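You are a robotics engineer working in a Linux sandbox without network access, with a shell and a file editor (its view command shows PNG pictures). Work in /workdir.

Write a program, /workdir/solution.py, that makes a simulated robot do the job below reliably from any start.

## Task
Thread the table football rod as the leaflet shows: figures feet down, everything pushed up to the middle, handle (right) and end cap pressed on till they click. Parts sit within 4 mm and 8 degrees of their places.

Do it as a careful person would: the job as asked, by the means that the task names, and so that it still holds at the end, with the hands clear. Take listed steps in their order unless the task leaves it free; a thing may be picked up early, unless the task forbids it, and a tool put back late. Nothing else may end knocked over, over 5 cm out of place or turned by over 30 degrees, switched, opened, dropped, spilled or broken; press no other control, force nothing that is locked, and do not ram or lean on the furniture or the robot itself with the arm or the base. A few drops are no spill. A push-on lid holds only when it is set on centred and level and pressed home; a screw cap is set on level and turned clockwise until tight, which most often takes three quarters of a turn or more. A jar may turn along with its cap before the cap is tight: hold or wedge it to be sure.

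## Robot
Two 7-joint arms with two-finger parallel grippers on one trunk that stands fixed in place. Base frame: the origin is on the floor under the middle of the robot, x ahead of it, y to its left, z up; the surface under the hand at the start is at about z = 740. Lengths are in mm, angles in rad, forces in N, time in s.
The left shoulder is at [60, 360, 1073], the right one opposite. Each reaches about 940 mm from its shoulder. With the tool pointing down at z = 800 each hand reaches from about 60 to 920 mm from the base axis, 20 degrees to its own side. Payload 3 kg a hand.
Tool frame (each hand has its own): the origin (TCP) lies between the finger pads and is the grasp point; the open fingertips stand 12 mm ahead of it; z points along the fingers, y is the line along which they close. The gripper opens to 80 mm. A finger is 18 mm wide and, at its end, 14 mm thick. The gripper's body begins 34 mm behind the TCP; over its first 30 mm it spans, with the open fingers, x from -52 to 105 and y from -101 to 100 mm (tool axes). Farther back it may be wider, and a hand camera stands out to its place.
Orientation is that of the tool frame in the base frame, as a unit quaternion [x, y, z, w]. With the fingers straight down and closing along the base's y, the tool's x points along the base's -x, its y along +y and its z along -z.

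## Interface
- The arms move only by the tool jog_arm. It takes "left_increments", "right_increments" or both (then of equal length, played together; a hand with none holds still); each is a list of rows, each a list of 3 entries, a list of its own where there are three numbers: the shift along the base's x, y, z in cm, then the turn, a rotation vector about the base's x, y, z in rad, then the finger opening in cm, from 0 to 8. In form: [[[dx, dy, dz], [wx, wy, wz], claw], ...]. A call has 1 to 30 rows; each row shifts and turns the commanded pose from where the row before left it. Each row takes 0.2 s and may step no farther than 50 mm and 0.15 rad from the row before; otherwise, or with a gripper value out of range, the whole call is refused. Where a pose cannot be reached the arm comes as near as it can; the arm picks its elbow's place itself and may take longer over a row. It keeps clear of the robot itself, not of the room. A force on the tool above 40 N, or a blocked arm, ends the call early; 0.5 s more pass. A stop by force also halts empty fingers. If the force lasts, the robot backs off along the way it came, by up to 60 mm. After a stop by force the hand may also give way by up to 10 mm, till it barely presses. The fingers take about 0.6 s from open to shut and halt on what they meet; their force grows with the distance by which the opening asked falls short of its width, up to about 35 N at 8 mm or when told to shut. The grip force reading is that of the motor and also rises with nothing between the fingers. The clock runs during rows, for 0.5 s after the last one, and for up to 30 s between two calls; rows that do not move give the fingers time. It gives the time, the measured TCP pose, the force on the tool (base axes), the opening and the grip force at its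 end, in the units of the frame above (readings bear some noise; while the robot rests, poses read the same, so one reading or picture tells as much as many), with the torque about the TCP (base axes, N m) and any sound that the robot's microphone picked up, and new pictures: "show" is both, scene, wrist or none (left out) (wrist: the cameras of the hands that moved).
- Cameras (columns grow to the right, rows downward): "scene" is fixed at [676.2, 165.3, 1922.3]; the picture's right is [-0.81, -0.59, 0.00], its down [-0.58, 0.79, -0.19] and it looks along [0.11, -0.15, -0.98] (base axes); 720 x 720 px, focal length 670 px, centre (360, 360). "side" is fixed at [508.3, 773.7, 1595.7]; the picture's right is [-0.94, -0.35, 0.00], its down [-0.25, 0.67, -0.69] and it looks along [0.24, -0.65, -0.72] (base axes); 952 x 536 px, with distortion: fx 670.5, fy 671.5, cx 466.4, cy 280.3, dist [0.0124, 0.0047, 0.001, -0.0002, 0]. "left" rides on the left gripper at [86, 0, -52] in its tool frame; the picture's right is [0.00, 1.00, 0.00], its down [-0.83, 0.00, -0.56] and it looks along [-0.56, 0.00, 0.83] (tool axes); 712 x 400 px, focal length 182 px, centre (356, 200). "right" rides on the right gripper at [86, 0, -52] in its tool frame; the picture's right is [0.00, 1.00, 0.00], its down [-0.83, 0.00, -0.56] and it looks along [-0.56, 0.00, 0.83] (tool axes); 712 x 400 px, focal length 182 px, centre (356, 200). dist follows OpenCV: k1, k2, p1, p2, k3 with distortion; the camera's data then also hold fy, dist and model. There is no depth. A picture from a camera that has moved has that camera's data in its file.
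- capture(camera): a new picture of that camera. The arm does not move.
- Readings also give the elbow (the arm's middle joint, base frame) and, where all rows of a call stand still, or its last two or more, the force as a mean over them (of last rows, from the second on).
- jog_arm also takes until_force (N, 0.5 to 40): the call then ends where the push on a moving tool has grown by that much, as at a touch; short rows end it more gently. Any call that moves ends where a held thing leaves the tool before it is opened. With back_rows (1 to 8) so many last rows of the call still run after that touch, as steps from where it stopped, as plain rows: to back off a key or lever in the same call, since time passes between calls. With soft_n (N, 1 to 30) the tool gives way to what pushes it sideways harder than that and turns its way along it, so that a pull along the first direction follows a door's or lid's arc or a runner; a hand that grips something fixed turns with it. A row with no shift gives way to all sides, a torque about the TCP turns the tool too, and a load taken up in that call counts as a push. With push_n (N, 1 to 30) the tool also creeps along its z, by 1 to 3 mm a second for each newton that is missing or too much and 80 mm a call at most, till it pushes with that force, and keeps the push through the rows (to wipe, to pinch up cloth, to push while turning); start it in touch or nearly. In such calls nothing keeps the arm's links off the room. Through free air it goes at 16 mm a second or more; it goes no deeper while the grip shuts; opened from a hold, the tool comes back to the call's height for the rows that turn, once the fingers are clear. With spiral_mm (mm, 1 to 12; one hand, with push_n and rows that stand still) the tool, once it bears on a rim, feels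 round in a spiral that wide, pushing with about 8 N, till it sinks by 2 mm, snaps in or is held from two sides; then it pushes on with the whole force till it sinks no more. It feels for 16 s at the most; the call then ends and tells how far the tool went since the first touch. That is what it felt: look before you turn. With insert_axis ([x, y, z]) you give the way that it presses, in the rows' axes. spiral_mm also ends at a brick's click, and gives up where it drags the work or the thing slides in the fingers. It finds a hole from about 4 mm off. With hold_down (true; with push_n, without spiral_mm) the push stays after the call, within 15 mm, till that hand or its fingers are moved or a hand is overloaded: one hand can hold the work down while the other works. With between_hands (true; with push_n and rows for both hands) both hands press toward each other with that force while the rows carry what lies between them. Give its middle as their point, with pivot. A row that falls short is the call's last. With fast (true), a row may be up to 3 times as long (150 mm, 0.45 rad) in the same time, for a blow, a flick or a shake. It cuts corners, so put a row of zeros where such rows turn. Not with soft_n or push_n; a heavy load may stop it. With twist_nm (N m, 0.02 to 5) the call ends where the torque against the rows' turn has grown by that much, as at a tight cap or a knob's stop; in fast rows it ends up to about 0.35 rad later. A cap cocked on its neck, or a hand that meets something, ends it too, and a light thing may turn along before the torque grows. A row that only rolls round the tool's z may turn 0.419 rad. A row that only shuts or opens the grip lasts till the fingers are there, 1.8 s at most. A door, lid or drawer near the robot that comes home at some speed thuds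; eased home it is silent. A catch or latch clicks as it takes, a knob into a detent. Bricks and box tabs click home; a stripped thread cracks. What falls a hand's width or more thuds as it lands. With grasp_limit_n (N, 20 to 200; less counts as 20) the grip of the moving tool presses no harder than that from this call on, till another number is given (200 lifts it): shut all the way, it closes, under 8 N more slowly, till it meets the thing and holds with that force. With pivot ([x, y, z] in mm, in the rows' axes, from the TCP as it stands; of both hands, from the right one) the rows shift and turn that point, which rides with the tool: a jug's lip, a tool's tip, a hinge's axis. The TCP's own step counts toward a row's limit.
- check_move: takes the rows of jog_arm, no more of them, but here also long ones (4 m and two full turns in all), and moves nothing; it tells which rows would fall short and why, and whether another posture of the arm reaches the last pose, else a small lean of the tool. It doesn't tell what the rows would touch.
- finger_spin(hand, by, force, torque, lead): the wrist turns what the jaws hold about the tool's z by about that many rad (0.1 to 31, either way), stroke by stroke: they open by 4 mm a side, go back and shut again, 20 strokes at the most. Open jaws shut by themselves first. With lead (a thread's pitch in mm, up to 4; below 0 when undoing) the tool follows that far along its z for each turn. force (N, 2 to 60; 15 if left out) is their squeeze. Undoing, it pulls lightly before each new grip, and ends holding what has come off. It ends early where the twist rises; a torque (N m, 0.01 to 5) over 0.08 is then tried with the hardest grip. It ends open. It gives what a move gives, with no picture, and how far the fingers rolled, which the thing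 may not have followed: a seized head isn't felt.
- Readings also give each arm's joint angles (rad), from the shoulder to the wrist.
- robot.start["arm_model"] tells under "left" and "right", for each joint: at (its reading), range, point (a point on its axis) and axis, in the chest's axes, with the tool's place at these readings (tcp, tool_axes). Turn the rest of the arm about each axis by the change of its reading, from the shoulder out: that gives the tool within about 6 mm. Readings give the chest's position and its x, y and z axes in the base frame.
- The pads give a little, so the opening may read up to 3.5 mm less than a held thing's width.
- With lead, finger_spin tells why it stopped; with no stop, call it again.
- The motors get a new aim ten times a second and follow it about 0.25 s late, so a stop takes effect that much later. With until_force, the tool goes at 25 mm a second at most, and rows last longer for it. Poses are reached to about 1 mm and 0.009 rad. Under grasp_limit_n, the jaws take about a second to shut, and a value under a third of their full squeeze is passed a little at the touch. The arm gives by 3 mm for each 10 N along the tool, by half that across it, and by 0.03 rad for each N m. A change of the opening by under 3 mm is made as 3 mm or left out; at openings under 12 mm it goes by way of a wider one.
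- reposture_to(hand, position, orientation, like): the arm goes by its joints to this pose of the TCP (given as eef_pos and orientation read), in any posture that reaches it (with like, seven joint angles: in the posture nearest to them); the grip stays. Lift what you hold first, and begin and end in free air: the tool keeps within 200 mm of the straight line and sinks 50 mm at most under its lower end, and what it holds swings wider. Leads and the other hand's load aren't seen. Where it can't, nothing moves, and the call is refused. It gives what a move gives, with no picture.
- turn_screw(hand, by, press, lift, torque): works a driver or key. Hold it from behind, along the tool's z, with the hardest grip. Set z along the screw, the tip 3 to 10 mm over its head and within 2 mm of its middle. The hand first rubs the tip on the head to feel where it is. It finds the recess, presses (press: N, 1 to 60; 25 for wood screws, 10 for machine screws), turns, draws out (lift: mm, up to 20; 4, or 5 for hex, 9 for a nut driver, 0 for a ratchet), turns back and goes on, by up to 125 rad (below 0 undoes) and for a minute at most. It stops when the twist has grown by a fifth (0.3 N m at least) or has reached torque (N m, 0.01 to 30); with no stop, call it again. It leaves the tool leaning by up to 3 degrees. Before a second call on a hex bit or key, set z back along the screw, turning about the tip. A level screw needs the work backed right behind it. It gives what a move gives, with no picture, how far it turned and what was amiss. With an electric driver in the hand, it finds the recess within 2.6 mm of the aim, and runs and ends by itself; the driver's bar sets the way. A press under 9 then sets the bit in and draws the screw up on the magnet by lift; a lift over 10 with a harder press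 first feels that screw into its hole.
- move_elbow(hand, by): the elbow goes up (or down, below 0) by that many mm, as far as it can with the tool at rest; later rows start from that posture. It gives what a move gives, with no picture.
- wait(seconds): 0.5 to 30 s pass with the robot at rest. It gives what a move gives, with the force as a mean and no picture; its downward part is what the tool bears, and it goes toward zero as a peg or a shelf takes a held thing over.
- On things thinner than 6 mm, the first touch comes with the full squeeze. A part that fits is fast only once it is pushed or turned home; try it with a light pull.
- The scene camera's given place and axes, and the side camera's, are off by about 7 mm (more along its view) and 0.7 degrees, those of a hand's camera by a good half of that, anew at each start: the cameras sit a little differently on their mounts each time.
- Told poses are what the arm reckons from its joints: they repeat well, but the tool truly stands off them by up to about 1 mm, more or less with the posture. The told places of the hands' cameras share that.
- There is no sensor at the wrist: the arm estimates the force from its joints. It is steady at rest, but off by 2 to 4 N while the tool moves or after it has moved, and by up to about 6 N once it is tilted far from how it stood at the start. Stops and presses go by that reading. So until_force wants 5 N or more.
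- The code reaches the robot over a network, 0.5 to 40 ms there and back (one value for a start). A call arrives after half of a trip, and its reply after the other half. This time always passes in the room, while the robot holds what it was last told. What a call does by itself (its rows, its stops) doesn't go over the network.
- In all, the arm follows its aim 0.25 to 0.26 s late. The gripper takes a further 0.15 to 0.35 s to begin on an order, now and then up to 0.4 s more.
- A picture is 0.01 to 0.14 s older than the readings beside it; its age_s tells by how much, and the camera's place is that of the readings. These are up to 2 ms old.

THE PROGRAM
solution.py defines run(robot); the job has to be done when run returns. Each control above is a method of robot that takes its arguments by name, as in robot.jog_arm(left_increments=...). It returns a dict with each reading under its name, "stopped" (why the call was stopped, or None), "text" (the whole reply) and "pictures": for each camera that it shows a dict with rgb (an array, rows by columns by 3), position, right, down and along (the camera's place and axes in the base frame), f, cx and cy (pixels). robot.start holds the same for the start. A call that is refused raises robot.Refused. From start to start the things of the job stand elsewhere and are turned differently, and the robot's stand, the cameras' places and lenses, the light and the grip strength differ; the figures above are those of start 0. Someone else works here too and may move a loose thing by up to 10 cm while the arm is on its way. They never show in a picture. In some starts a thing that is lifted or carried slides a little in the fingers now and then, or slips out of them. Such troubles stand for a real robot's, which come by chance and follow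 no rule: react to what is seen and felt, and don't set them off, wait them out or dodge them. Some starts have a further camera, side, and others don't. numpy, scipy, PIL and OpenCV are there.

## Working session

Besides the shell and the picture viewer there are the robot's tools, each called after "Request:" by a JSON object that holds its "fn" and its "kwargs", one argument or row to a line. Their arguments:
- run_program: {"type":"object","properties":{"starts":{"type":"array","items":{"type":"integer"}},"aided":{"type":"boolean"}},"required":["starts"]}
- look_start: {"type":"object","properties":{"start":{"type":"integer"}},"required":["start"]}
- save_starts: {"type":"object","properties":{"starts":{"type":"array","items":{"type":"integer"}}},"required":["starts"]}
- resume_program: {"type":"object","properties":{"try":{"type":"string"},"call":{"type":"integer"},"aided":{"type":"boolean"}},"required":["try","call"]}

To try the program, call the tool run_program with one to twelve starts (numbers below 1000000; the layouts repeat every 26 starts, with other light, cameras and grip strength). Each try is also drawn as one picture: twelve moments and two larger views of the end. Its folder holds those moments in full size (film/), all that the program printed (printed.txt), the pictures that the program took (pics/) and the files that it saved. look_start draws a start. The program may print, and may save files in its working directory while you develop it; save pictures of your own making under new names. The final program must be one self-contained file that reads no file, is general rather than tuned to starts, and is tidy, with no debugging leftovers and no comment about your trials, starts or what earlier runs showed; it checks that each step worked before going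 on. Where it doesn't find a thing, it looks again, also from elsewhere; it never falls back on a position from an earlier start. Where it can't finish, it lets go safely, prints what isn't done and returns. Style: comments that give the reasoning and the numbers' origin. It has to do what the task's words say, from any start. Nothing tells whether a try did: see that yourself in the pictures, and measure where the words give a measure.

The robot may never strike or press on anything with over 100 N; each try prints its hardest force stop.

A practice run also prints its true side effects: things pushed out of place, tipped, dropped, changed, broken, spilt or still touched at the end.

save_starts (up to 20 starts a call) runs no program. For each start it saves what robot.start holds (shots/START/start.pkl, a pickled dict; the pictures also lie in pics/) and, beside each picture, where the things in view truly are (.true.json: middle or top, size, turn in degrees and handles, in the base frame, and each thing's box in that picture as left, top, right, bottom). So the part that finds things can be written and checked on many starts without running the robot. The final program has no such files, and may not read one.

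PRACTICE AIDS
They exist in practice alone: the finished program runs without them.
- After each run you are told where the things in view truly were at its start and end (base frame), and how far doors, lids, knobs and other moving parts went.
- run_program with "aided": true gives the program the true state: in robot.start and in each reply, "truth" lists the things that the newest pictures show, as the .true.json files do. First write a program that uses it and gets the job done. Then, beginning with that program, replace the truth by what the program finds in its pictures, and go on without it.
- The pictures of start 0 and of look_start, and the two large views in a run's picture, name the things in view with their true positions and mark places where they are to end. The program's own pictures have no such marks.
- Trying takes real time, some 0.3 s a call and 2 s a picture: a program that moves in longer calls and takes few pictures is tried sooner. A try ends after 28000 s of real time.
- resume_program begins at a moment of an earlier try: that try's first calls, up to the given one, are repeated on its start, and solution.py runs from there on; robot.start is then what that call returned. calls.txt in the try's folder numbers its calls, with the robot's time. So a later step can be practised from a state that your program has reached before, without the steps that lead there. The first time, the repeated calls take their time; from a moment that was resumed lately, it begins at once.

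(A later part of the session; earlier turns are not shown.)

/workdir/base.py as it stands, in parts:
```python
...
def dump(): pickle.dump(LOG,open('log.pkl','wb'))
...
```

Request:
{"fn": "run_program", "kwargs": {
  "starts": [130,131,132,133,134,135,136,137,138,139],
  "aided": true
}}

```text
start 130: the program ran to its end; ended at 483 s after 309 calls; force stops 0; side effects: none; picture: runs/032_start130/film.png
truly, at the start (base frame, mm): football figure middle [748.0, -18.0, 800.0], turned -89.0 degrees; spacer tube middle [672.0, -64.0, 759.0], turned -89.0 degrees; football figure middle [748.0, -78.0, 800.0], turned -89.0 degrees; nylon washer middle [749.0, -133.0, 763.0], turned -89.0 degrees; buffer spring middle [673.0, -179.0, 758.0], turned -89.0 degrees; nylon washer middle [749.0, -180.0, 763.0], turned -89.0 degrees; rubber bumper middle [674.0, -247.0, 762.0], turned -89.0 degrees; rod bearing middle [675.0, -309.0, 765.0], turned -89.0 degrees; football figure middle [687.0, 94.0, 800.0], turned -107.0 degrees; spacer tube middle [628.0, 159.0, 759.0], turned -107.0 degrees; football figure middle [705.0, 151.0, 800.0], turned -107.0 degrees; nylon washer middle [721.0, 203.0, 763.0], turned -107.0 degrees; buffer spring middle [662.0, 269.0, 758.0], turned -107.0 degrees; nylon washer middle [735.0, 248.0, 763.0], turned -107.0 degrees; rubber bumper middle [683.0, 334.0, 762.0], turned -107.0 degrees; rod bearing middle [701.0, 393.0, 765.0], turned -107.0 degrees
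truly, at the end (base frame, mm): football figure middle [733.0, -395.0, 751.0], turned -92.0 degrees; spacer tube middle [1041.0, -357.0, 751.0], turned -83.0 degrees; football figure middle [821.0, -428.0, 752.0], turned -84.0 degrees; nylon washer middle [789.0, -417.0, 742.0], turned -111.0 degrees; buffer spring middle [679.0, -365.0, 750.0], turned -125.0 degrees; nylon washer middle [776.0, -372.0, 742.0], turned 73.0 degrees; rubber bumper middle [721.0, -368.0, 755.0], turned -112.0 degrees; rod bearing middle [780.0, -301.0, 755.0], turned 2.0 degrees; football figure middle [866.0, 440.0, 752.0], turned -69.0 degrees; spacer tube middle [714.0, 626.0, 751.0], turned -118.0 degrees; football figure middle [727.0, 338.0, 754.0], turned 14.0 degrees; nylon washer middle [665.0, 516.0, 742.0], turned -88.0 degrees; buffer spring middle [826.0, 506.0, 751.0], turned -90.0 degrees; nylon washer middle [693.0, 551.0, 742.0], turned 124.0 degrees; rubber bumper middle [795.0, 504.0, 755.0], turned 101.0 degrees; rod bearing middle [676.0, 526.0, 759.0], turned -137.0 degrees
Not done: not on the right half: figure, tube, figure, washer, spring, washer, bumper, bearing, handle; not on the left half: figure, tube, figure, washer, spring, washer, bumper, bearing, cap.

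start 131: the program ran to its end; ended at 468 s after 299 calls; force stops 0; side effects: none; picture: runs/032_start131/film.png
truly, at the start (base frame, mm): football figure middle [690.0, 42.0, 800.0], turned -87.0 degrees; spacer tube middle [616.0, -7.0, 759.0], turned -87.0 degrees; football figure middle [693.0, -18.0, 800.0], turned -87.0 degrees; nylon washer middle [697.0, -73.0, 763.0], turned -87.0 degrees; buffer spring middle [623.0, -122.0, 758.0], turned -87.0 degrees; nylon washer middle [699.0, -120.0, 763.0], turned -87.0 degrees; rubber bumper middle [628.0, -190.0, 762.0], turned -87.0 degrees; rod bearing middle [631.0, -252.0, 765.0], turned -87.0 degrees; football figure middle [685.0, 179.0, 800.0], turned -92.0 degrees; spacer tube middle [611.0, 227.0, 759.0], turned -92.0 degrees; football figure middle [687.0, 239.0, 800.0], turned -92.0 degrees; nylon washer middle [689.0, 294.0, 763.0], turned -92.0 degrees; buffer spring middle [615.0, 342.0, 758.0], turned -92.0 degrees; nylon washer middle [691.0, 341.0, 763.0], turned -92.0 degrees; rubber bumper middle [617.0, 410.0, 762.0], turned -92.0 degrees; rod bearing middle [619.0, 472.0, 765.0], turned -92.0 degrees
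truly, at the end (base frame, mm): football figure middle [682.0, -505.0, 752.0], turned -102.0 degrees; spacer tube middle [947.0, -398.0, 751.0], turned -97.0 degrees; football figure middle [727.0, -337.0, 752.0], turned -62.0 degrees; nylon washer middle [722.0, -415.0, 742.0], turned 124.0 degrees; buffer spring middle [757.0, -341.0, 750.0], turned -92.0 degrees; nylon washer middle [649.0, -405.0, 742.0], turned -101.0 degrees; rubber bumper middle [758.0, -431.0, 755.0], turned 96.0 degrees; rod bearing middle [790.0, -339.0, 757.0], turned -110.0 degrees; football figure middle [857.0, 574.0, 751.0], turned -74.0 degrees; spacer tube middle [971.0, 541.0, 751.0], turned -89.0 degrees; football figure middle [886.0, 500.0, 752.0], turned 36.0 degrees; nylon washer middle [802.0, 519.0, 756.0], turned -91.0 degrees; buffer spring middle [772.0, 518.0, 751.0], turned -92.0 degrees; nylon washer middle [825.0, 486.0, 742.0], turned 41.0 degrees; rubber bumper middle [791.0, 550.0, 755.0], turned -89.0 degrees; rod bearing middle [878.0, 547.0, 755.0], turned 51.0 degrees
Not done: not on the right half: figure, tube, figure, washer, spring, washer, bumper, bearing, handle; not on the left half: figure, tube, figure, washer, spring, washer, bumper, bearing, cap.

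start 132: the program ran to its end; ended at 486 s after 329 calls; force stops 0; side effects: none; picture: runs/032_start132/film.png
truly, at the start (base frame, mm): football figure middle [723.0, -6.0, 800.0], turned -74.0 degrees; spacer tube middle [662.0, -71.0, 759.0], turned -74.0 degrees; football figure middle [739.0, -64.0, 800.0], turned -74.0 degrees; nylon washer middle [754.0, -117.0, 763.0], turned -74.0 degrees; buffer spring middle [694.0, -181.0, 758.0], turned -74.0 degrees; nylon washer middle [767.0, -162.0, 763.0], turned -74.0 degrees; rubber bumper middle [712.0, -246.0, 762.0], turned -74.0 degrees; rod bearing middle [730.0, -306.0, 765.0], turned -74.0 degrees; football figure middle [701.0, 193.0, 800.0], turned -109.0 degrees; spacer tube middle [644.0, 260.0, 759.0], turned -109.0 degrees; football figure middle [721.0, 250.0, 800.0], turned -109.0 degrees; nylon washer middle [739.0, 302.0, 763.0], turned -109.0 degrees; buffer spring middle [681.0, 369.0, 758.0], turned -109.0 degrees; nylon washer middle [754.0, 346.0, 763.0], turned -109.0 degrees; rubber bumper middle [703.0, 433.0, 762.0], turned -109.0 degrees; rod bearing middle [723.0, 492.0, 765.0], turned -109.0 degrees
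truly, at the end (base frame, mm): football figure middle [817.0, -303.0, 752.0], turned -99.0 degrees; spacer tube middle [810.0, -424.0, 751.0], turned -90.0 degrees; football figure middle [768.0, -295.0, 752.0], turned -86.0 degrees; nylon washer middle [675.0, -399.0, 757.0], turned -167.0 degrees; buffer spring middle [653.0, -172.0, 759.0], turned -84.0 degrees; nylon washer middle [692.0, -169.0, 764.0], turned -85.0 degrees; rubber bumper middle [868.0, -150.0, 755.0], turned 1.0 degrees; rod bearing middle [627.0, -349.0, 760.0], turned 95.0 degrees; football figure middle [851.0, 553.0, 751.0], turned -98.0 degrees; spacer tube middle [774.0, 589.0, 751.0], turned -73.0 degrees; football figure middle [821.0, 503.0, 792.0], turned -90.0 degrees; nylon washer middle [734.0, 516.0, 742.0], turned 4.0 degrees; buffer spring middle [681.0, 423.0, 759.0], turned -92.0 degrees; nylon washer middle [815.0, 521.0, 756.0], turned -90.0 degrees; rubber bumper middle [741.0, 549.0, 755.0], turned -90.0 degrees; rod bearing middle [934.0, 415.0, 757.0], turned -102.0 degrees
Not done: not on the right half: figure, tube, figure, washer, spring, washer, bumper, bearing, handle; not on the left half: figure, tube, figure, washer, spring, washer, bumper, bearing, cap.

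start 133: the program ran to its end; ended at 470 s after 294 calls; force stops 0; side effects: rod left spacer on the floor; picture: runs/032_start133/film.png
truly, at the start (base frame, mm): football figure middle [691.0, 14.0, 800.0], turned -90.0 degrees; spacer tube middle [615.0, -32.0, 759.0], turned -90.0 degrees; football figure middle [691.0, -46.0, 800.0], turned -90.0 degrees; nylon washer middle [691.0, -101.0, 763.0], turned -90.0 degrees; buffer spring middle [615.0, -147.0, 758.0], turned -90.0 degrees; nylon washer middle [691.0, -148.0, 763.0], turned -90.0 degrees; rubber bumper middle [615.0, -215.0, 762.0], turned -90.0 degrees; rod bearing middle [616.0, -277.0, 765.0], turned -90.0 degrees; football figure middle [712.0, 134.0, 800.0], turned -85.0 degrees; spacer tube middle [633.0, 172.0, 759.0], turned -85.0 degrees; football figure middle [707.0, 194.0, 800.0], turned -85.0 degrees; nylon washer middle [702.0, 248.0, 763.0], turned -85.0 degrees; buffer spring middle [622.0, 286.0, 758.0], turned -85.0 degrees; nylon washer middle [698.0, 295.0, 763.0], turned -85.0 degrees; rubber bumper middle [616.0, 354.0, 762.0], turned -85.0 degrees; rod bearing middle [611.0, 416.0, 765.0], turned -85.0 degrees
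truly, at the end (base frame, mm): football figure middle [843.0, -328.0, 751.0], turned -58.0 degrees; spacer tube middle [657.0, -464.0, 751.0], turned -52.0 degrees; football figure middle [795.0, -401.0, 751.0], turned -117.0 degrees; nylon washer middle [756.0, -331.0, 742.0], turned 115.0 degrees; buffer spring middle [835.0, -365.0, 758.0], turned -71.0 degrees; nylon washer middle [735.0, -307.0, 742.0], turned -106.0 degrees; rubber bumper middle [722.0, -385.0, 755.0], turned -78.0 degrees; rod bearing middle [765.0, -354.0, 758.0], turned 112.0 degrees; football figure middle [868.0, 533.0, 751.0], turned -125.0 degrees; spacer tube middle [23.0, 955.0, 11.0], turned -59.0 degrees; football figure middle [785.0, 557.0, 751.0], turned -65.0 degrees; nylon washer middle [797.0, 502.0, 742.0], turned -71.0 degrees; buffer spring middle [601.0, 614.0, 751.0], turned -115.0 degrees; nylon washer middle [763.0, 589.0, 742.0], turned -162.0 degrees; rubber bumper middle [817.0, 533.0, 754.0], turned -25.0 degrees; rod bearing middle [929.0, 301.0, 758.0], turned 58.0 degrees
Not done: not on the right half: figure, tube, figure, washer, spring, washer, bumper, bearing, handle; not on the left half: figure, tube, figure, washer, spring, washer, bumper, bearing, cap.

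start 134: the program ran to its end; ended at 473 s after 309 calls; force stops 1, the hardest at 47 N; side effects: none; picture: runs/032_start134/film.png
truly, at the start (base frame, mm): football figure middle [705.0, -12.0, 800.0], turned -89.0 degrees; spacer tube middle [629.0, -58.0, 759.0], turned -89.0 degrees; football figure middle [706.0, -72.0, 800.0], turned -89.0 degrees; nylon washer middle [706.0, -127.0, 763.0], turned -89.0 degrees; buffer spring middle [631.0, -173.0, 758.0], turned -89.0 degrees; nylon washer middle [707.0, -174.0, 763.0], turned -89.0 degrees; rubber bumper middle [632.0, -241.0, 762.0], turned -89.0 degrees; rod bearing middle [633.0, -303.0, 765.0], turned -89.0 degrees; football figure middle [723.0, 205.0, 800.0], turned -96.0 degrees; spacer tube middle [652.0, 258.0, 759.0], turned -96.0 degrees; football figure middle [729.0, 264.0, 800.0], turned -96.0 degrees; nylon washer middle [735.0, 319.0, 763.0], turned -96.0 degrees; buffer spring middle [665.0, 372.0, 758.0], turned -96.0 degrees; nylon washer middle [740.0, 366.0, 763.0], turned -96.0 degrees; rubber bumper middle [672.0, 440.0, 762.0], turned -96.0 degrees; rod bearing middle [679.0, 501.0, 765.0], turned -96.0 degrees
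truly, at the end (base frame, mm): football figure middle [802.0, -239.0, 751.0], turned 20.0 degrees; spacer tube middle [839.0, -390.0, 751.0], turned -94.0 degrees; football figure middle [796.0, -392.0, 751.0], turned 150.0 degrees; nylon washer middle [831.0, -310.0, 742.0], turned 87.0 degrees; buffer spring middle [694.0, -389.0, 750.0], turned -90.0 degrees; nylon washer middle [756.0, -402.0, 742.0], turned 109.0 degrees; rubber bumper middle [770.0, -360.0, 755.0], turned -84.0 degrees; rod bearing middle [716.0, -441.0, 755.0], turned -101.0 degrees; football figure middle [673.0, 678.0, 751.0], turned 152.0 degrees; spacer tube middle [858.0, 549.0, 751.0], turned -91.0 degrees; football figure middle [821.0, 508.0, 759.0], turned -96.0 degrees; nylon washer middle [820.0, 493.0, 755.0], turned -90.0 degrees; buffer spring middle [741.0, 523.0, 751.0], turned -99.0 degrees; nylon washer middle [654.0, 526.0, 750.0], turned -54.0 degrees; rubber bumper middle [711.0, 596.0, 755.0], turned 147.0 degrees; rod bearing middle [765.0, 612.0, 755.0], turned 91.0 degrees
Not done: not on the right half: figure, tube, figure, washer, spring, washer, bumper, bearing, handle; not on the left half: figure, tube, figure, washer, spring, washer, bumper, bearing, cap.

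start 135: the program ran to its end; ended at 470 s after 298 calls; force stops 0; side effects: rod left washer on the floor; picture: runs/032_start135/film.png
truly, at the start (base frame, mm): football figure middle [722.0, -2.0, 800.0], turned -93.0 degrees; spacer tube middle [643.0, -43.0, 759.0], turned -93.0 degrees; football figure middle [719.0, -62.0, 800.0], turned -93.0 degrees; nylon washer middle [716.0, -117.0, 763.0], turned -93.0 degrees; buffer spring middle [638.0, -158.0, 758.0], turned -93.0 degrees; nylon washer middle [713.0, -164.0, 763.0], turned -93.0 degrees; rubber bumper middle [634.0, -226.0, 762.0], turned -93.0 degrees; rod bearing middle [631.0, -288.0, 765.0], turned -93.0 degrees; football figure middle [683.0, 91.0, 800.0], turned -92.0 degrees; spacer tube middle [609.0, 139.0, 759.0], turned -92.0 degrees; football figure middle [685.0, 151.0, 800.0], turned -92.0 degrees; nylon washer middle [688.0, 206.0, 763.0], turned -92.0 degrees; buffer spring middle [614.0, 254.0, 758.0], turned -92.0 degrees; nylon washer middle [690.0, 253.0, 763.0], turned -92.0 degrees; rubber bumper middle [617.0, 322.0, 762.0], turned -92.0 degrees; rod bearing middle [619.0, 384.0, 765.0], turned -92.0 degrees
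truly, at the end (base frame, mm): football figure middle [894.0, -383.0, 751.0], turned -54.0 degrees; spacer tube middle [850.0, -358.0, 751.0], turned -109.0 degrees; football figure middle [892.0, -344.0, 759.0], turned -74.0 degrees; nylon washer middle [743.0, -475.0, 742.0], turned 132.0 degrees; buffer spring middle [814.0, -390.0, 750.0], turned -103.0 degrees; nylon washer middle [663.0, -349.0, 742.0], turned 96.0 degrees; rubber bumper middle [663.0, -360.0, 759.0], turned -88.0 degrees; rod bearing middle [773.0, 15.0, 758.0], turned 177.0 degrees; football figure middle [829.0, 567.0, 751.0], turned -70.0 degrees; spacer tube middle [763.0, 602.0, 758.0], turned -49.0 degrees; football figure middle [698.0, 595.0, 751.0], turned -127.0 degrees; nylon washer middle [791.0, 524.0, 742.0], turned -59.0 degrees; buffer spring middle [666.0, 581.0, 750.0], turned -86.0 degrees; nylon washer middle [188.0, 161.0, 16.0], turned -53.0 degrees; rubber bumper middle [834.0, 291.0, 755.0], turned -89.0 degrees; rod bearing middle [763.0, 533.0, 758.0], turned -99.0 degrees
Not done: not on the right half: figure, tube, figure, washer, spring, washer, bumper, bearing, handle; not on the left half: figure, tube, figure, washer, spring, washer, bumper, bearing, cap.

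start 136: the program ran to its end; ended at 496 s after 309 calls; force stops 0; side effects: rod left spring on the floor; picture: runs/032_start136/film.png
truly, at the start (base frame, mm): football figure middle [775.0, -18.0, 800.0], turned -99.0 degrees; spacer tube middle [693.0, -50.0, 759.0], turned -99.0 degrees; football figure middle [766.0, -77.0, 800.0], turned -99.0 degrees; nylon washer middle [757.0, -131.0, 763.0], turned -99.0 degrees; buffer spring middle [675.0, -164.0, 758.0], turned -99.0 degrees; nylon washer middle [750.0, -178.0, 763.0], turned -99.0 degrees; rubber bumper middle [664.0, -231.0, 762.0], turned -99.0 degrees; rod bearing middle [655.0, -292.0, 765.0], turned -99.0 degrees; football figure middle [712.0, 131.0, 800.0], turned -105.0 degrees; spacer tube middle [650.0, 194.0, 759.0], turned -105.0 degrees; football figure middle [727.0, 189.0, 800.0], turned -105.0 degrees; nylon washer middle [741.0, 242.0, 763.0], turned -105.0 degrees; buffer spring middle [679.0, 305.0, 758.0], turned -105.0 degrees; nylon washer middle [753.0, 288.0, 763.0], turned -105.0 degrees; rubber bumper middle [696.0, 371.0, 762.0], turned -105.0 degrees; rod bearing middle [712.0, 431.0, 765.0], turned -105.0 degrees
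truly, at the end (base frame, mm): football figure middle [817.0, -278.0, 751.0], turned -32.0 degrees; spacer tube middle [856.0, -391.0, 751.0], turned -93.0 degrees; football figure middle [776.0, -382.0, 751.0], turned -48.0 degrees; nylon washer middle [819.0, -335.0, 756.0], turned -90.0 degrees; buffer spring middle [716.0, -392.0, 750.0], turned -90.0 degrees; nylon washer middle [665.0, -393.0, 742.0], turned -163.0 degrees; rubber bumper middle [702.0, -462.0, 755.0], turned -96.0 degrees; rod bearing middle [737.0, -347.0, 758.0], turned -90.0 degrees; football figure middle [862.0, 544.0, 752.0], turned -2.0 degrees; spacer tube middle [958.0, 530.0, 751.0], turned -109.0 degrees; football figure middle [824.0, 396.0, 752.0], turned 93.0 degrees; nylon washer middle [794.0, 551.0, 756.0], turned -92.0 degrees; buffer spring middle [403.0, 565.0, 11.0], turned -54.0 degrees; nylon washer middle [845.0, 465.0, 742.0], turned -77.0 degrees; rubber bumper middle [739.0, 577.0, 755.0], turned -82.0 degrees; rod bearing middle [771.0, 442.0, 758.0], turned 23.0 degrees
Not done: not on the right half: figure, tube, figure, washer, spring, washer, bumper, bearing, handle; not on the left half: figure, tube, figure, washer, spring, washer, bumper, bearing, cap.

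start 137: the program ran to its end; ended at 494 s after 308 calls; force stops 0; side effects: rod right washer on the floor; picture: runs/032_start137/film.png
truly, at the start (base frame, mm): football figure middle [699.0, 40.0, 800.0], turned -89.0 degrees; spacer tube middle [624.0, -7.0, 759.0], turned -89.0 degrees; football figure middle [700.0, -20.0, 800.0], turned -89.0 degrees; nylon washer middle [701.0, -75.0, 763.0], turned -89.0 degrees; buffer spring middle [626.0, -122.0, 758.0], turned -89.0 degrees; nylon washer middle [702.0, -122.0, 763.0], turned -89.0 degrees; rubber bumper middle [628.0, -190.0, 762.0], turned -89.0 degrees; rod bearing middle [629.0, -252.0, 765.0], turned -89.0 degrees; football figure middle [691.0, 121.0, 800.0], turned -102.0 degrees; spacer tube middle [626.0, 181.0, 759.0], turned -102.0 degrees; football figure middle [704.0, 179.0, 800.0], turned -102.0 degrees; nylon washer middle [716.0, 233.0, 763.0], turned -102.0 degrees; buffer spring middle [651.0, 293.0, 758.0], turned -102.0 degrees; nylon washer middle [726.0, 279.0, 763.0], turned -102.0 degrees; rubber bumper middle [666.0, 360.0, 762.0], turned -102.0 degrees; rod bearing middle [679.0, 420.0, 765.0], turned -102.0 degrees
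truly, at the end (base frame, mm): football figure middle [850.0, -386.0, 751.0], turned -97.0 degrees; spacer tube middle [784.0, -404.0, 751.0], turned -82.0 degrees; football figure middle [815.0, -339.0, 759.0], turned -68.0 degrees; nylon washer middle [876.0, -304.0, 742.0], turned 166.0 degrees; buffer spring middle [721.0, -361.0, 751.0], turned -91.0 degrees; nylon washer middle [-554.0, -333.0, 16.0], turned -94.0 degrees; rubber bumper middle [898.0, -363.0, 755.0], turned 13.0 degrees; rod bearing middle [867.0, -348.0, 758.0], turned -91.0 degrees; football figure middle [762.0, 497.0, 751.0], turned -119.0 degrees; spacer tube middle [791.0, 631.0, 751.0], turned -57.0 degrees; football figure middle [803.0, 550.0, 752.0], turned -85.0 degrees; nylon washer middle [644.0, 534.0, 742.0], turned 89.0 degrees; buffer spring middle [780.0, 560.0, 750.0], turned -75.0 degrees; nylon washer middle [758.0, 546.0, 742.0], turned -178.0 degrees; rubber bumper middle [976.0, 594.0, 755.0], turned -81.0 degrees; rod bearing middle [635.0, 608.0, 758.0], turned -132.0 degrees
Not done: not on the right half: figure, tube, figure, washer, spring, washer, bumper, bearing, handle; not on the left half: figure, tube, figure, washer, spring, washer, bumper, bearing, cap.

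start 138: the program ran to its end; ended at 476 s after 305 calls; force stops 1, the hardest at 40 N; side effects: none; picture: runs/032_start138/film.png
truly, at the start (base frame, mm): football figure middle [706.0, 33.0, 800.0], turned -84.0 degrees; spacer tube middle [635.0, -19.0, 759.0], turned -84.0 degrees; football figure middle [712.0, -26.0, 800.0], turned -84.0 degrees; nylon washer middle [718.0, -81.0, 763.0], turned -84.0 degrees; buffer spring middle [647.0, -134.0, 758.0], turned -84.0 degrees; nylon washer middle [723.0, -128.0, 763.0], turned -84.0 degrees; rubber bumper middle [654.0, -201.0, 762.0], turned -84.0 degrees; rod bearing middle [661.0, -263.0, 765.0], turned -84.0 degrees; football figure middle [707.0, 134.0, 800.0], turned -87.0 degrees; spacer tube middle [629.0, 175.0, 759.0], turned -87.0 degrees; football figure middle [704.0, 194.0, 800.0], turned -87.0 degrees; nylon washer middle [701.0, 249.0, 763.0], turned -87.0 degrees; buffer spring middle [623.0, 290.0, 758.0], turned -87.0 degrees; nylon washer middle [699.0, 296.0, 763.0], turned -87.0 degrees; rubber bumper middle [620.0, 358.0, 762.0], turned -87.0 degrees; rod bearing middle [617.0, 420.0, 765.0], turned -87.0 degrees
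truly, at the end (base frame, mm): football figure middle [884.0, -339.0, 751.0], turned -87.0 degrees; spacer tube middle [680.0, -392.0, 751.0], turned -90.0 degrees; football figure middle [640.0, -401.0, 751.0], turned 163.0 degrees; nylon washer middle [831.0, -373.0, 742.0], turned 39.0 degrees; buffer spring middle [788.0, -314.0, 751.0], turned 84.0 degrees; nylon washer middle [800.0, -377.0, 742.0], turned -173.0 degrees; rubber bumper middle [741.0, -365.0, 751.0], turned 85.0 degrees; rod bearing middle [759.0, -337.0, 755.0], turned -112.0 degrees; football figure middle [769.0, 495.0, 751.0], turned -121.0 degrees; spacer tube middle [873.0, 550.0, 751.0], turned -89.0 degrees; football figure middle [762.0, 576.0, 751.0], turned 102.0 degrees; nylon washer middle [824.0, 565.0, 742.0], turned -146.0 degrees; buffer spring middle [847.0, 540.0, 750.0], turned -91.0 degrees; nylon washer middle [793.0, 563.0, 755.0], turned -70.0 degrees; rubber bumper middle [653.0, 580.0, 751.0], turned 41.0 degrees; rod bearing middle [764.0, 535.0, 757.0], turned 99.0 degrees
Not done: not on the right half: figure, tube, figure, washer, spring, washer, bumper, bearing, handle; not on the left half: figure, tube, figure, washer, spring, washer, bumper, bearing, cap.

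start 139: the program ran to its end; ended at 477 s after 307 calls; force stops 0; side effects: none; picture: runs/032_start139/film.png
truly, at the start (base frame, mm): football figure middle [700.0, 29.0, 800.0], turned -70.0 degrees; spacer tube middle [644.0, -40.0, 759.0], turned -70.0 degrees; football figure middle [721.0, -27.0, 800.0], turned -70.0 degrees; nylon washer middle [740.0, -79.0, 763.0], turned -70.0 degrees; buffer spring middle [684.0, -148.0, 758.0], turned -70.0 degrees; nylon washer middle [756.0, -123.0, 763.0], turned -70.0 degrees; rubber bumper middle [708.0, -211.0, 762.0], turned -70.0 degrees; rod bearing middle [729.0, -270.0, 765.0], turned -70.0 degrees; football figure middle [757.0, 187.0, 800.0], turned -79.0 degrees; spacer tube middle [674.0, 217.0, 759.0], turned -79.0 degrees; football figure middle [746.0, 246.0, 800.0], turned -79.0 degrees; nylon washer middle [735.0, 300.0, 763.0], turned -79.0 degrees; buffer spring middle [652.0, 330.0, 758.0], turned -79.0 degrees; nylon washer middle [726.0, 346.0, 763.0], turned -79.0 degrees; rubber bumper middle [639.0, 396.0, 762.0], turned -79.0 degrees; rod bearing middle [627.0, 457.0, 765.0], turned -79.0 degrees
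truly, at the end (base frame, mm): football figure middle [714.0, -459.0, 752.0], turned 35.0 degrees; spacer tube middle [839.0, -406.0, 751.0], turned -92.0 degrees; football figure middle [881.0, -355.0, 759.0], turned -92.0 degrees; nylon washer middle [783.0, -318.0, 742.0], turned -70.0 degrees; buffer spring middle [772.0, -390.0, 751.0], turned -88.0 degrees; nylon washer middle [812.0, -386.0, 755.0], turned -88.0 degrees; rubber bumper middle [710.0, -430.0, 755.0], turned 2.0 degrees; rod bearing middle [732.0, -401.0, 758.0], turned 120.0 degrees; football figure middle [883.0, 493.0, 752.0], turned 23.0 degrees; spacer tube middle [846.0, 548.0, 751.0], turned -94.0 degrees; football figure middle [755.0, 521.0, 753.0], turned 117.0 degrees; nylon washer middle [812.0, 565.0, 742.0], turned -77.0 degrees; buffer spring middle [803.0, 516.0, 751.0], turned -152.0 degrees; nylon washer middle [818.0, 492.0, 742.0], turned 93.0 degrees; rubber bumper middle [818.0, 604.0, 754.0], turned 174.0 degrees; rod bearing middle [817.0, 466.0, 758.0], turned 88.0 degrees
Not done: not on the right half: figure, tube, figure, washer, spring, washer, bumper, bearing, handle; not on the left half: figure, tube, figure, washer, spring, washer, bumper, bearing, cap.
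```

```bash
cd /workdir; cat > dev/t11.py <<'EOF'
import sys,glob,pickle,numpy as np
np.set_printoptions(precision=0,suppress=True)
def load(f):
    o=[]
    with open(f,'rb') as h:
        while 1:
            try:o.append(pickle.load(h))
            except EOFError:return o
R=[]
for run in sorted(glob.glob(f'/workdir/runs/{sys.argv[1]}*')):
    old=[]
    for d in load(run+'/drops.pkl'):
        out=1 if d['side']=='left' else -1
        c=[np.array(s[0]) for s in d['seen']]
        # not in a cradle, not seen before, on this half
        def cradle(p,s): return (p[0]<700 and (p[1]-80)*out<400 and abs(p[2]-{'figure':800,'washer':763,'tube':759,'spring':758,'bumper':762,'bearing':765}[d['kind']])<1.5 and s[2]<4) or (p[1]-80)*out<-20 and p[2]>756
        new=[(p,s) for p,s in zip(c,d['seen']) if not cradle(p,s) and all(np.linalg.norm(p-q)>12 or k!=d['kind'] for k,q in old)]
        new.sort(key=lambda t:np.linalg.norm(t[0][:2]-d['at'][:2]))
        d['land']=new[0] if new else None
        if new: old.append((d['kind'],new[0][0]))
        if new:
            p=new[0][0];al=(p[1]-80)*out;off=820-p[0];reach=np.hypot(p[0]-60,p[1]-out*360)
            d['why']='far' if reach>850 or p[0]>885 else 'band' if al<410 and off<75 else 'tip' if al<428 and abs(off)<45 else 'ok'
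            if d['why']=='ok' and d['dish'] is not None and out<0 and np.linalg.norm(p[:2]-d['dish'][:2])<50: d['why']='dish'
        else: d['why']='gone'
        R.append(d)
from collections import Counter
for des in 0,1,2:
  for side in 'right','left':
    S=[d for d in R if d['design']==des and d['side']==side];n=np.mean([d['n'] for d in S]);bad=np.mean([d['why']!='ok' for d in S])
    print(des,side,len(S),'rows',round(n,1),'bad',round(bad,2),'risk',round(n*bad,1),dict(Counter(d['why'] for d in S)))
for kind in 'figure','tube','washer','spring','bumper','bearing':
    print(kind,[(d['design'],int(820-d['at'][0]),int(d['at'][2]-740),d['why'][0],d['land'] and int(np.linalg.norm(d['land'][0][:2]-d['at'][:2]))) for d in sorted(R,key=lambda d:(d['design'],d['at'][0])) if d['kind']==kind].__str__().replace(', ',' ').replace("'",''))
pickle.dump(R,open('/workdir/v/t11.pkl','wb'))
EOF
python3 dev/t11.py 032
```

```text
0 right 30 rows 11.4 bad 0.3 risk 3.4 {'ok': 21, 'dish': 2, 'band': 5, 'gone': 1, 'far': 1}
0 left 35 rows 11.5 bad 0.14 risk 1.6 {'tip': 3, 'ok': 30, 'band': 2}
1 right 23 rows 15.3 bad 0.35 risk 5.3 {'ok': 15, 'band': 4, 'dish': 1, 'tip': 2, 'far': 1}
1 left 25 rows 15.4 bad 0.12 risk 1.8 {'ok': 22, 'tip': 2, 'band': 1}
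2 right 25 rows 10.0 bad 0.28 risk 2.8 {'ok': 18, 'band': 4, 'tip': 2, 'dish': 1}
2 left 20 rows 10.0 bad 0.5 risk 5.0 {'ok': 10, 'tip': 4, 'far': 4, 'band': 2}
figure [(np.int64(0) 175 86 o 18) (np.int64(0) 157 86 o 79) (np.int64(0) 145 86 o 17) (np.int64(0) 143 86 o 57) (np.int64(0) 141 170 o 62) (np.int64(0) 132 86 o 102) (np.int64(0) 130 135 o 67) (np.int64(0) 83 86 o 78) (np.int64(0) 55 98 b 123) (np.int64(0) 55 98 b 94) (np.int64(0) 54 164 o 83) (np.int64(0) 54 170 o 59) (np.int64(0) 37 104 t 64) (np.int64(0) 37 104 b 125) (np.int64(0) 37 104 o 106) (np.int64(0) 36 104 o 94) (np.int64(0) 0 117 b 102) (np.int64(0) 0 119 f 80) (np.int64(0) 0 119 o 10) (np.int64(1) 178 170 o 141) (np.int64(1) 172 86 o 41) (np.int64(1) 156 170 o 116) (np.int64(1) 151 86 o 49) (np.int64(1) 137 86 o 48) (np.int64(1) 126 86 o 129) (np.int64(1) 95 86 o 99) (np.int64(1) 69 100 b 111) (np.int64(1) 18 119 b 122) (np.int64(1) 0 118 t 13) (np.int64(1) 0 119 t 1) (np.int64(1) 0 119 o 61) (np.int64(2) 175 123 o 58) (np.int64(2) 174 108 o 55) (np.int64(2) 171 124 o 98) (np.int64(2) 170 107 o 75) (np.int64(2) 123 111 o 70) (np.int64(2) 97 123 o 119) (np.int64(2) 70 123 o 63) (np.int64(2) 0 119 b 26) (np.int64(2) 0 118 t 16)]
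tube [(np.int64(0) 156 32 o 79) (np.int64(0) 131 110 o 125) (np.int64(0) 114 32 o 56) (np.int64(0) 36 110 o 30) (np.int64(0) 18 123 o 44) (np.int64(0) 18 122 o 50) (np.int64(0) 18 123 o 33) (np.int64(0) 0 123 o 164) (np.int64(0) 0 122 o 34) (np.int64(0) 0 122 o 35) (np.int64(1) 112 38 o 45) (np.int64(1) 54 63 o 66) (np.int64(1) 0 123 o 36) (np.int64(1) 0 123 o 36) (np.int64(2) 148 115 d 60) (np.int64(2) 119 123 o 798) (np.int64(2) 22 123 o 63) (np.int64(2) 22 122 f 160) (np.int64(2) 0 122 o 155) (np.int64(2) 0 122 o 35)]
washer [(np.int64(0) 179 32 o 46) (np.int64(0) 176 32 o 15) (np.int64(0) 175 32 o 56) (np.int64(0) 170 74 d 15) (np.int64(0) 169 74 o 14) (np.int64(0) 168 68 o 23) (np.int64(0) 128 32 o 88) (np.int64(0) 127 74 o 64) (np.int64(0) 112 74 o 92) (np.int64(0) 84 32 o 2) (np.int64(0) 83 32 o 27) (np.int64(0) 82 68 o 902) (np.int64(0) 79 32 o 62) (np.int64(0) 79 32 o 56) (np.int64(0) 55 63 d 35) (np.int64(0) 18 118 b 50) (np.int64(0) 0 117 o 42) (np.int64(1) 181 32 o 34) (np.int64(1) 172 74 d 28) (np.int64(1) 169 68 o 42) (np.int64(1) 144 32 o 37) (np.int64(1) 143 32 o 46) (np.int64(1) 141 32 o 40) (np.int64(1) 112 68 o 31) (np.int64(1) 69 62 o 30) (np.int64(1) 68 32 o 42) (np.int64(1) 55 98 o 55) (np.int64(1) 36 104 b 52) (np.int64(1) 18 118 b 51) (np.int64(1) 0 118 t 2) (np.int64(1) 0 118 t 1) (np.int64(2) 97 93 t 90) (np.int64(2) 71 108 o 66) (np.int64(2) 70 106 o 51) (np.int64(2) 70 105 t 51) (np.int64(2) 44 118 o 7) (np.int64(2) 22 118 b 88) (np.int64(2) 0 118 t 0) (np.int64(2) 0 119 t 3)]
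spring [(np.int64(0) 168 32 o 14) (np.int64(0) 84 32 o 19) (np.int64(0) 83 74 o 77) (np.int64(0) 54 98 b 83) (np.int64(0) 36 104 g None) (np.int64(0) 36 104 o 48) (np.int64(0) 18 122 t 26) (np.int64(1) 149 74 o 24) (np.int64(1) 141 74 o 36) (np.int64(1) 108 32 o 130) (np.int64(1) 108 33 o 31) (np.int64(1) 85 32 o 148) (np.int64(1) 69 32 o 348) (np.int64(1) 68 34 o 63) (np.int64(1) 54 98 o 47) (np.int64(2) 167 58 o 26) (np.int64(2) 167 59 o 68) (np.int64(2) 143 71 o 80) (np.int64(2) 71 109 o 28) (np.int64(2) 0 123 o 20)]
bumper [(np.int64(0) 178 32 o 12) (np.int64(0) 172 32 o 93) (np.int64(0) 169 32 o 71) (np.int64(0) 85 32 o 98) (np.int64(0) 83 44 o 46) (np.int64(0) 55 63 t 55) (np.int64(0) 55 63 o 55) (np.int64(0) 55 98 o 95) (np.int64(0) 0 118 o 82) (np.int64(1) 110 32 o 36) (np.int64(1) 0 119 f 78) (np.int64(2) 168 58 o 1) (np.int64(2) 167 58 o 10) (np.int64(2) 162 58 o 64) (np.int64(2) 148 71 o 80) (np.int64(2) 148 70 o 75) (np.int64(2) 118 83 o 46) (np.int64(2) 22 118 b 212) (np.int64(2) 22 118 f 197) (np.int64(2) 22 119 b 223)]
bearing [(np.int64(0) 109 26 o 55) (np.int64(0) 83 38 o 68) (np.int64(0) 36 104 b 97) (np.int64(1) 170 32 o 35) (np.int64(1) 123 32 o 84) (np.int64(1) 84 74 o 57) (np.int64(1) 55 98 o 70) (np.int64(1) 36 104 b 393) (np.int64(1) 18 116 o 38) (np.int64(1) 18 116 o 78) (np.int64(1) 0 116 o 47) (np.int64(2) 169 43 f 301) (np.int64(2) 143 76 o 62) (np.int64(2) 95 93 o 42) (np.int64(2) 90 91 f 296) (np.int64(2) 45 115 b 58) (np.int64(2) 44 115 t 25) (np.int64(2) 22 116 o 32) (np.int64(2) 0 116 b 53)]
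```

```bash
cd /workdir && ls && wc -l src/*.py && cat mk.sh && ls runs | tail -20
```

```text
__pycache__
base.py
boards.pkl
crop.py
dev
e1.py
e10.py
e11.py
e2.py
e3.py
e4.py
e5.py
e6.py
e7.py
e8.py
e9.py
kin.py
lib0.py
mk.sh
mont.py
old
pics
runs
shots
solution.py
src
start0
v
   57 src/dev.py
   24 src/dev_inject.py
   19 src/dev_skip.py
  234 src/p1_shapes.py
  307 src/p2_vision.py
  217 src/p3_hand.py
  104 src/p4_grips.py
  868 src/p5_job.py
   11 src/x1.py
   51 src/x_drop.py
   11 src/x_head.py
 1903 total
cd /workdir/src; cat p1_*.py p2_*.py p3_*.py p4_*.py p5_*.py > ../solution.py; [ "$1" = final ] || cat dev.py "$@" >> ../solution.py
031_start302
031_start303
031_start304
031_start305
031_start306
031_start307
031_start308
031_start309
031_start310
031_start311
032_start130
032_start131
032_start132
032_start133
032_start134
032_start135
032_start136
032_start137
032_start138
032_start139
```

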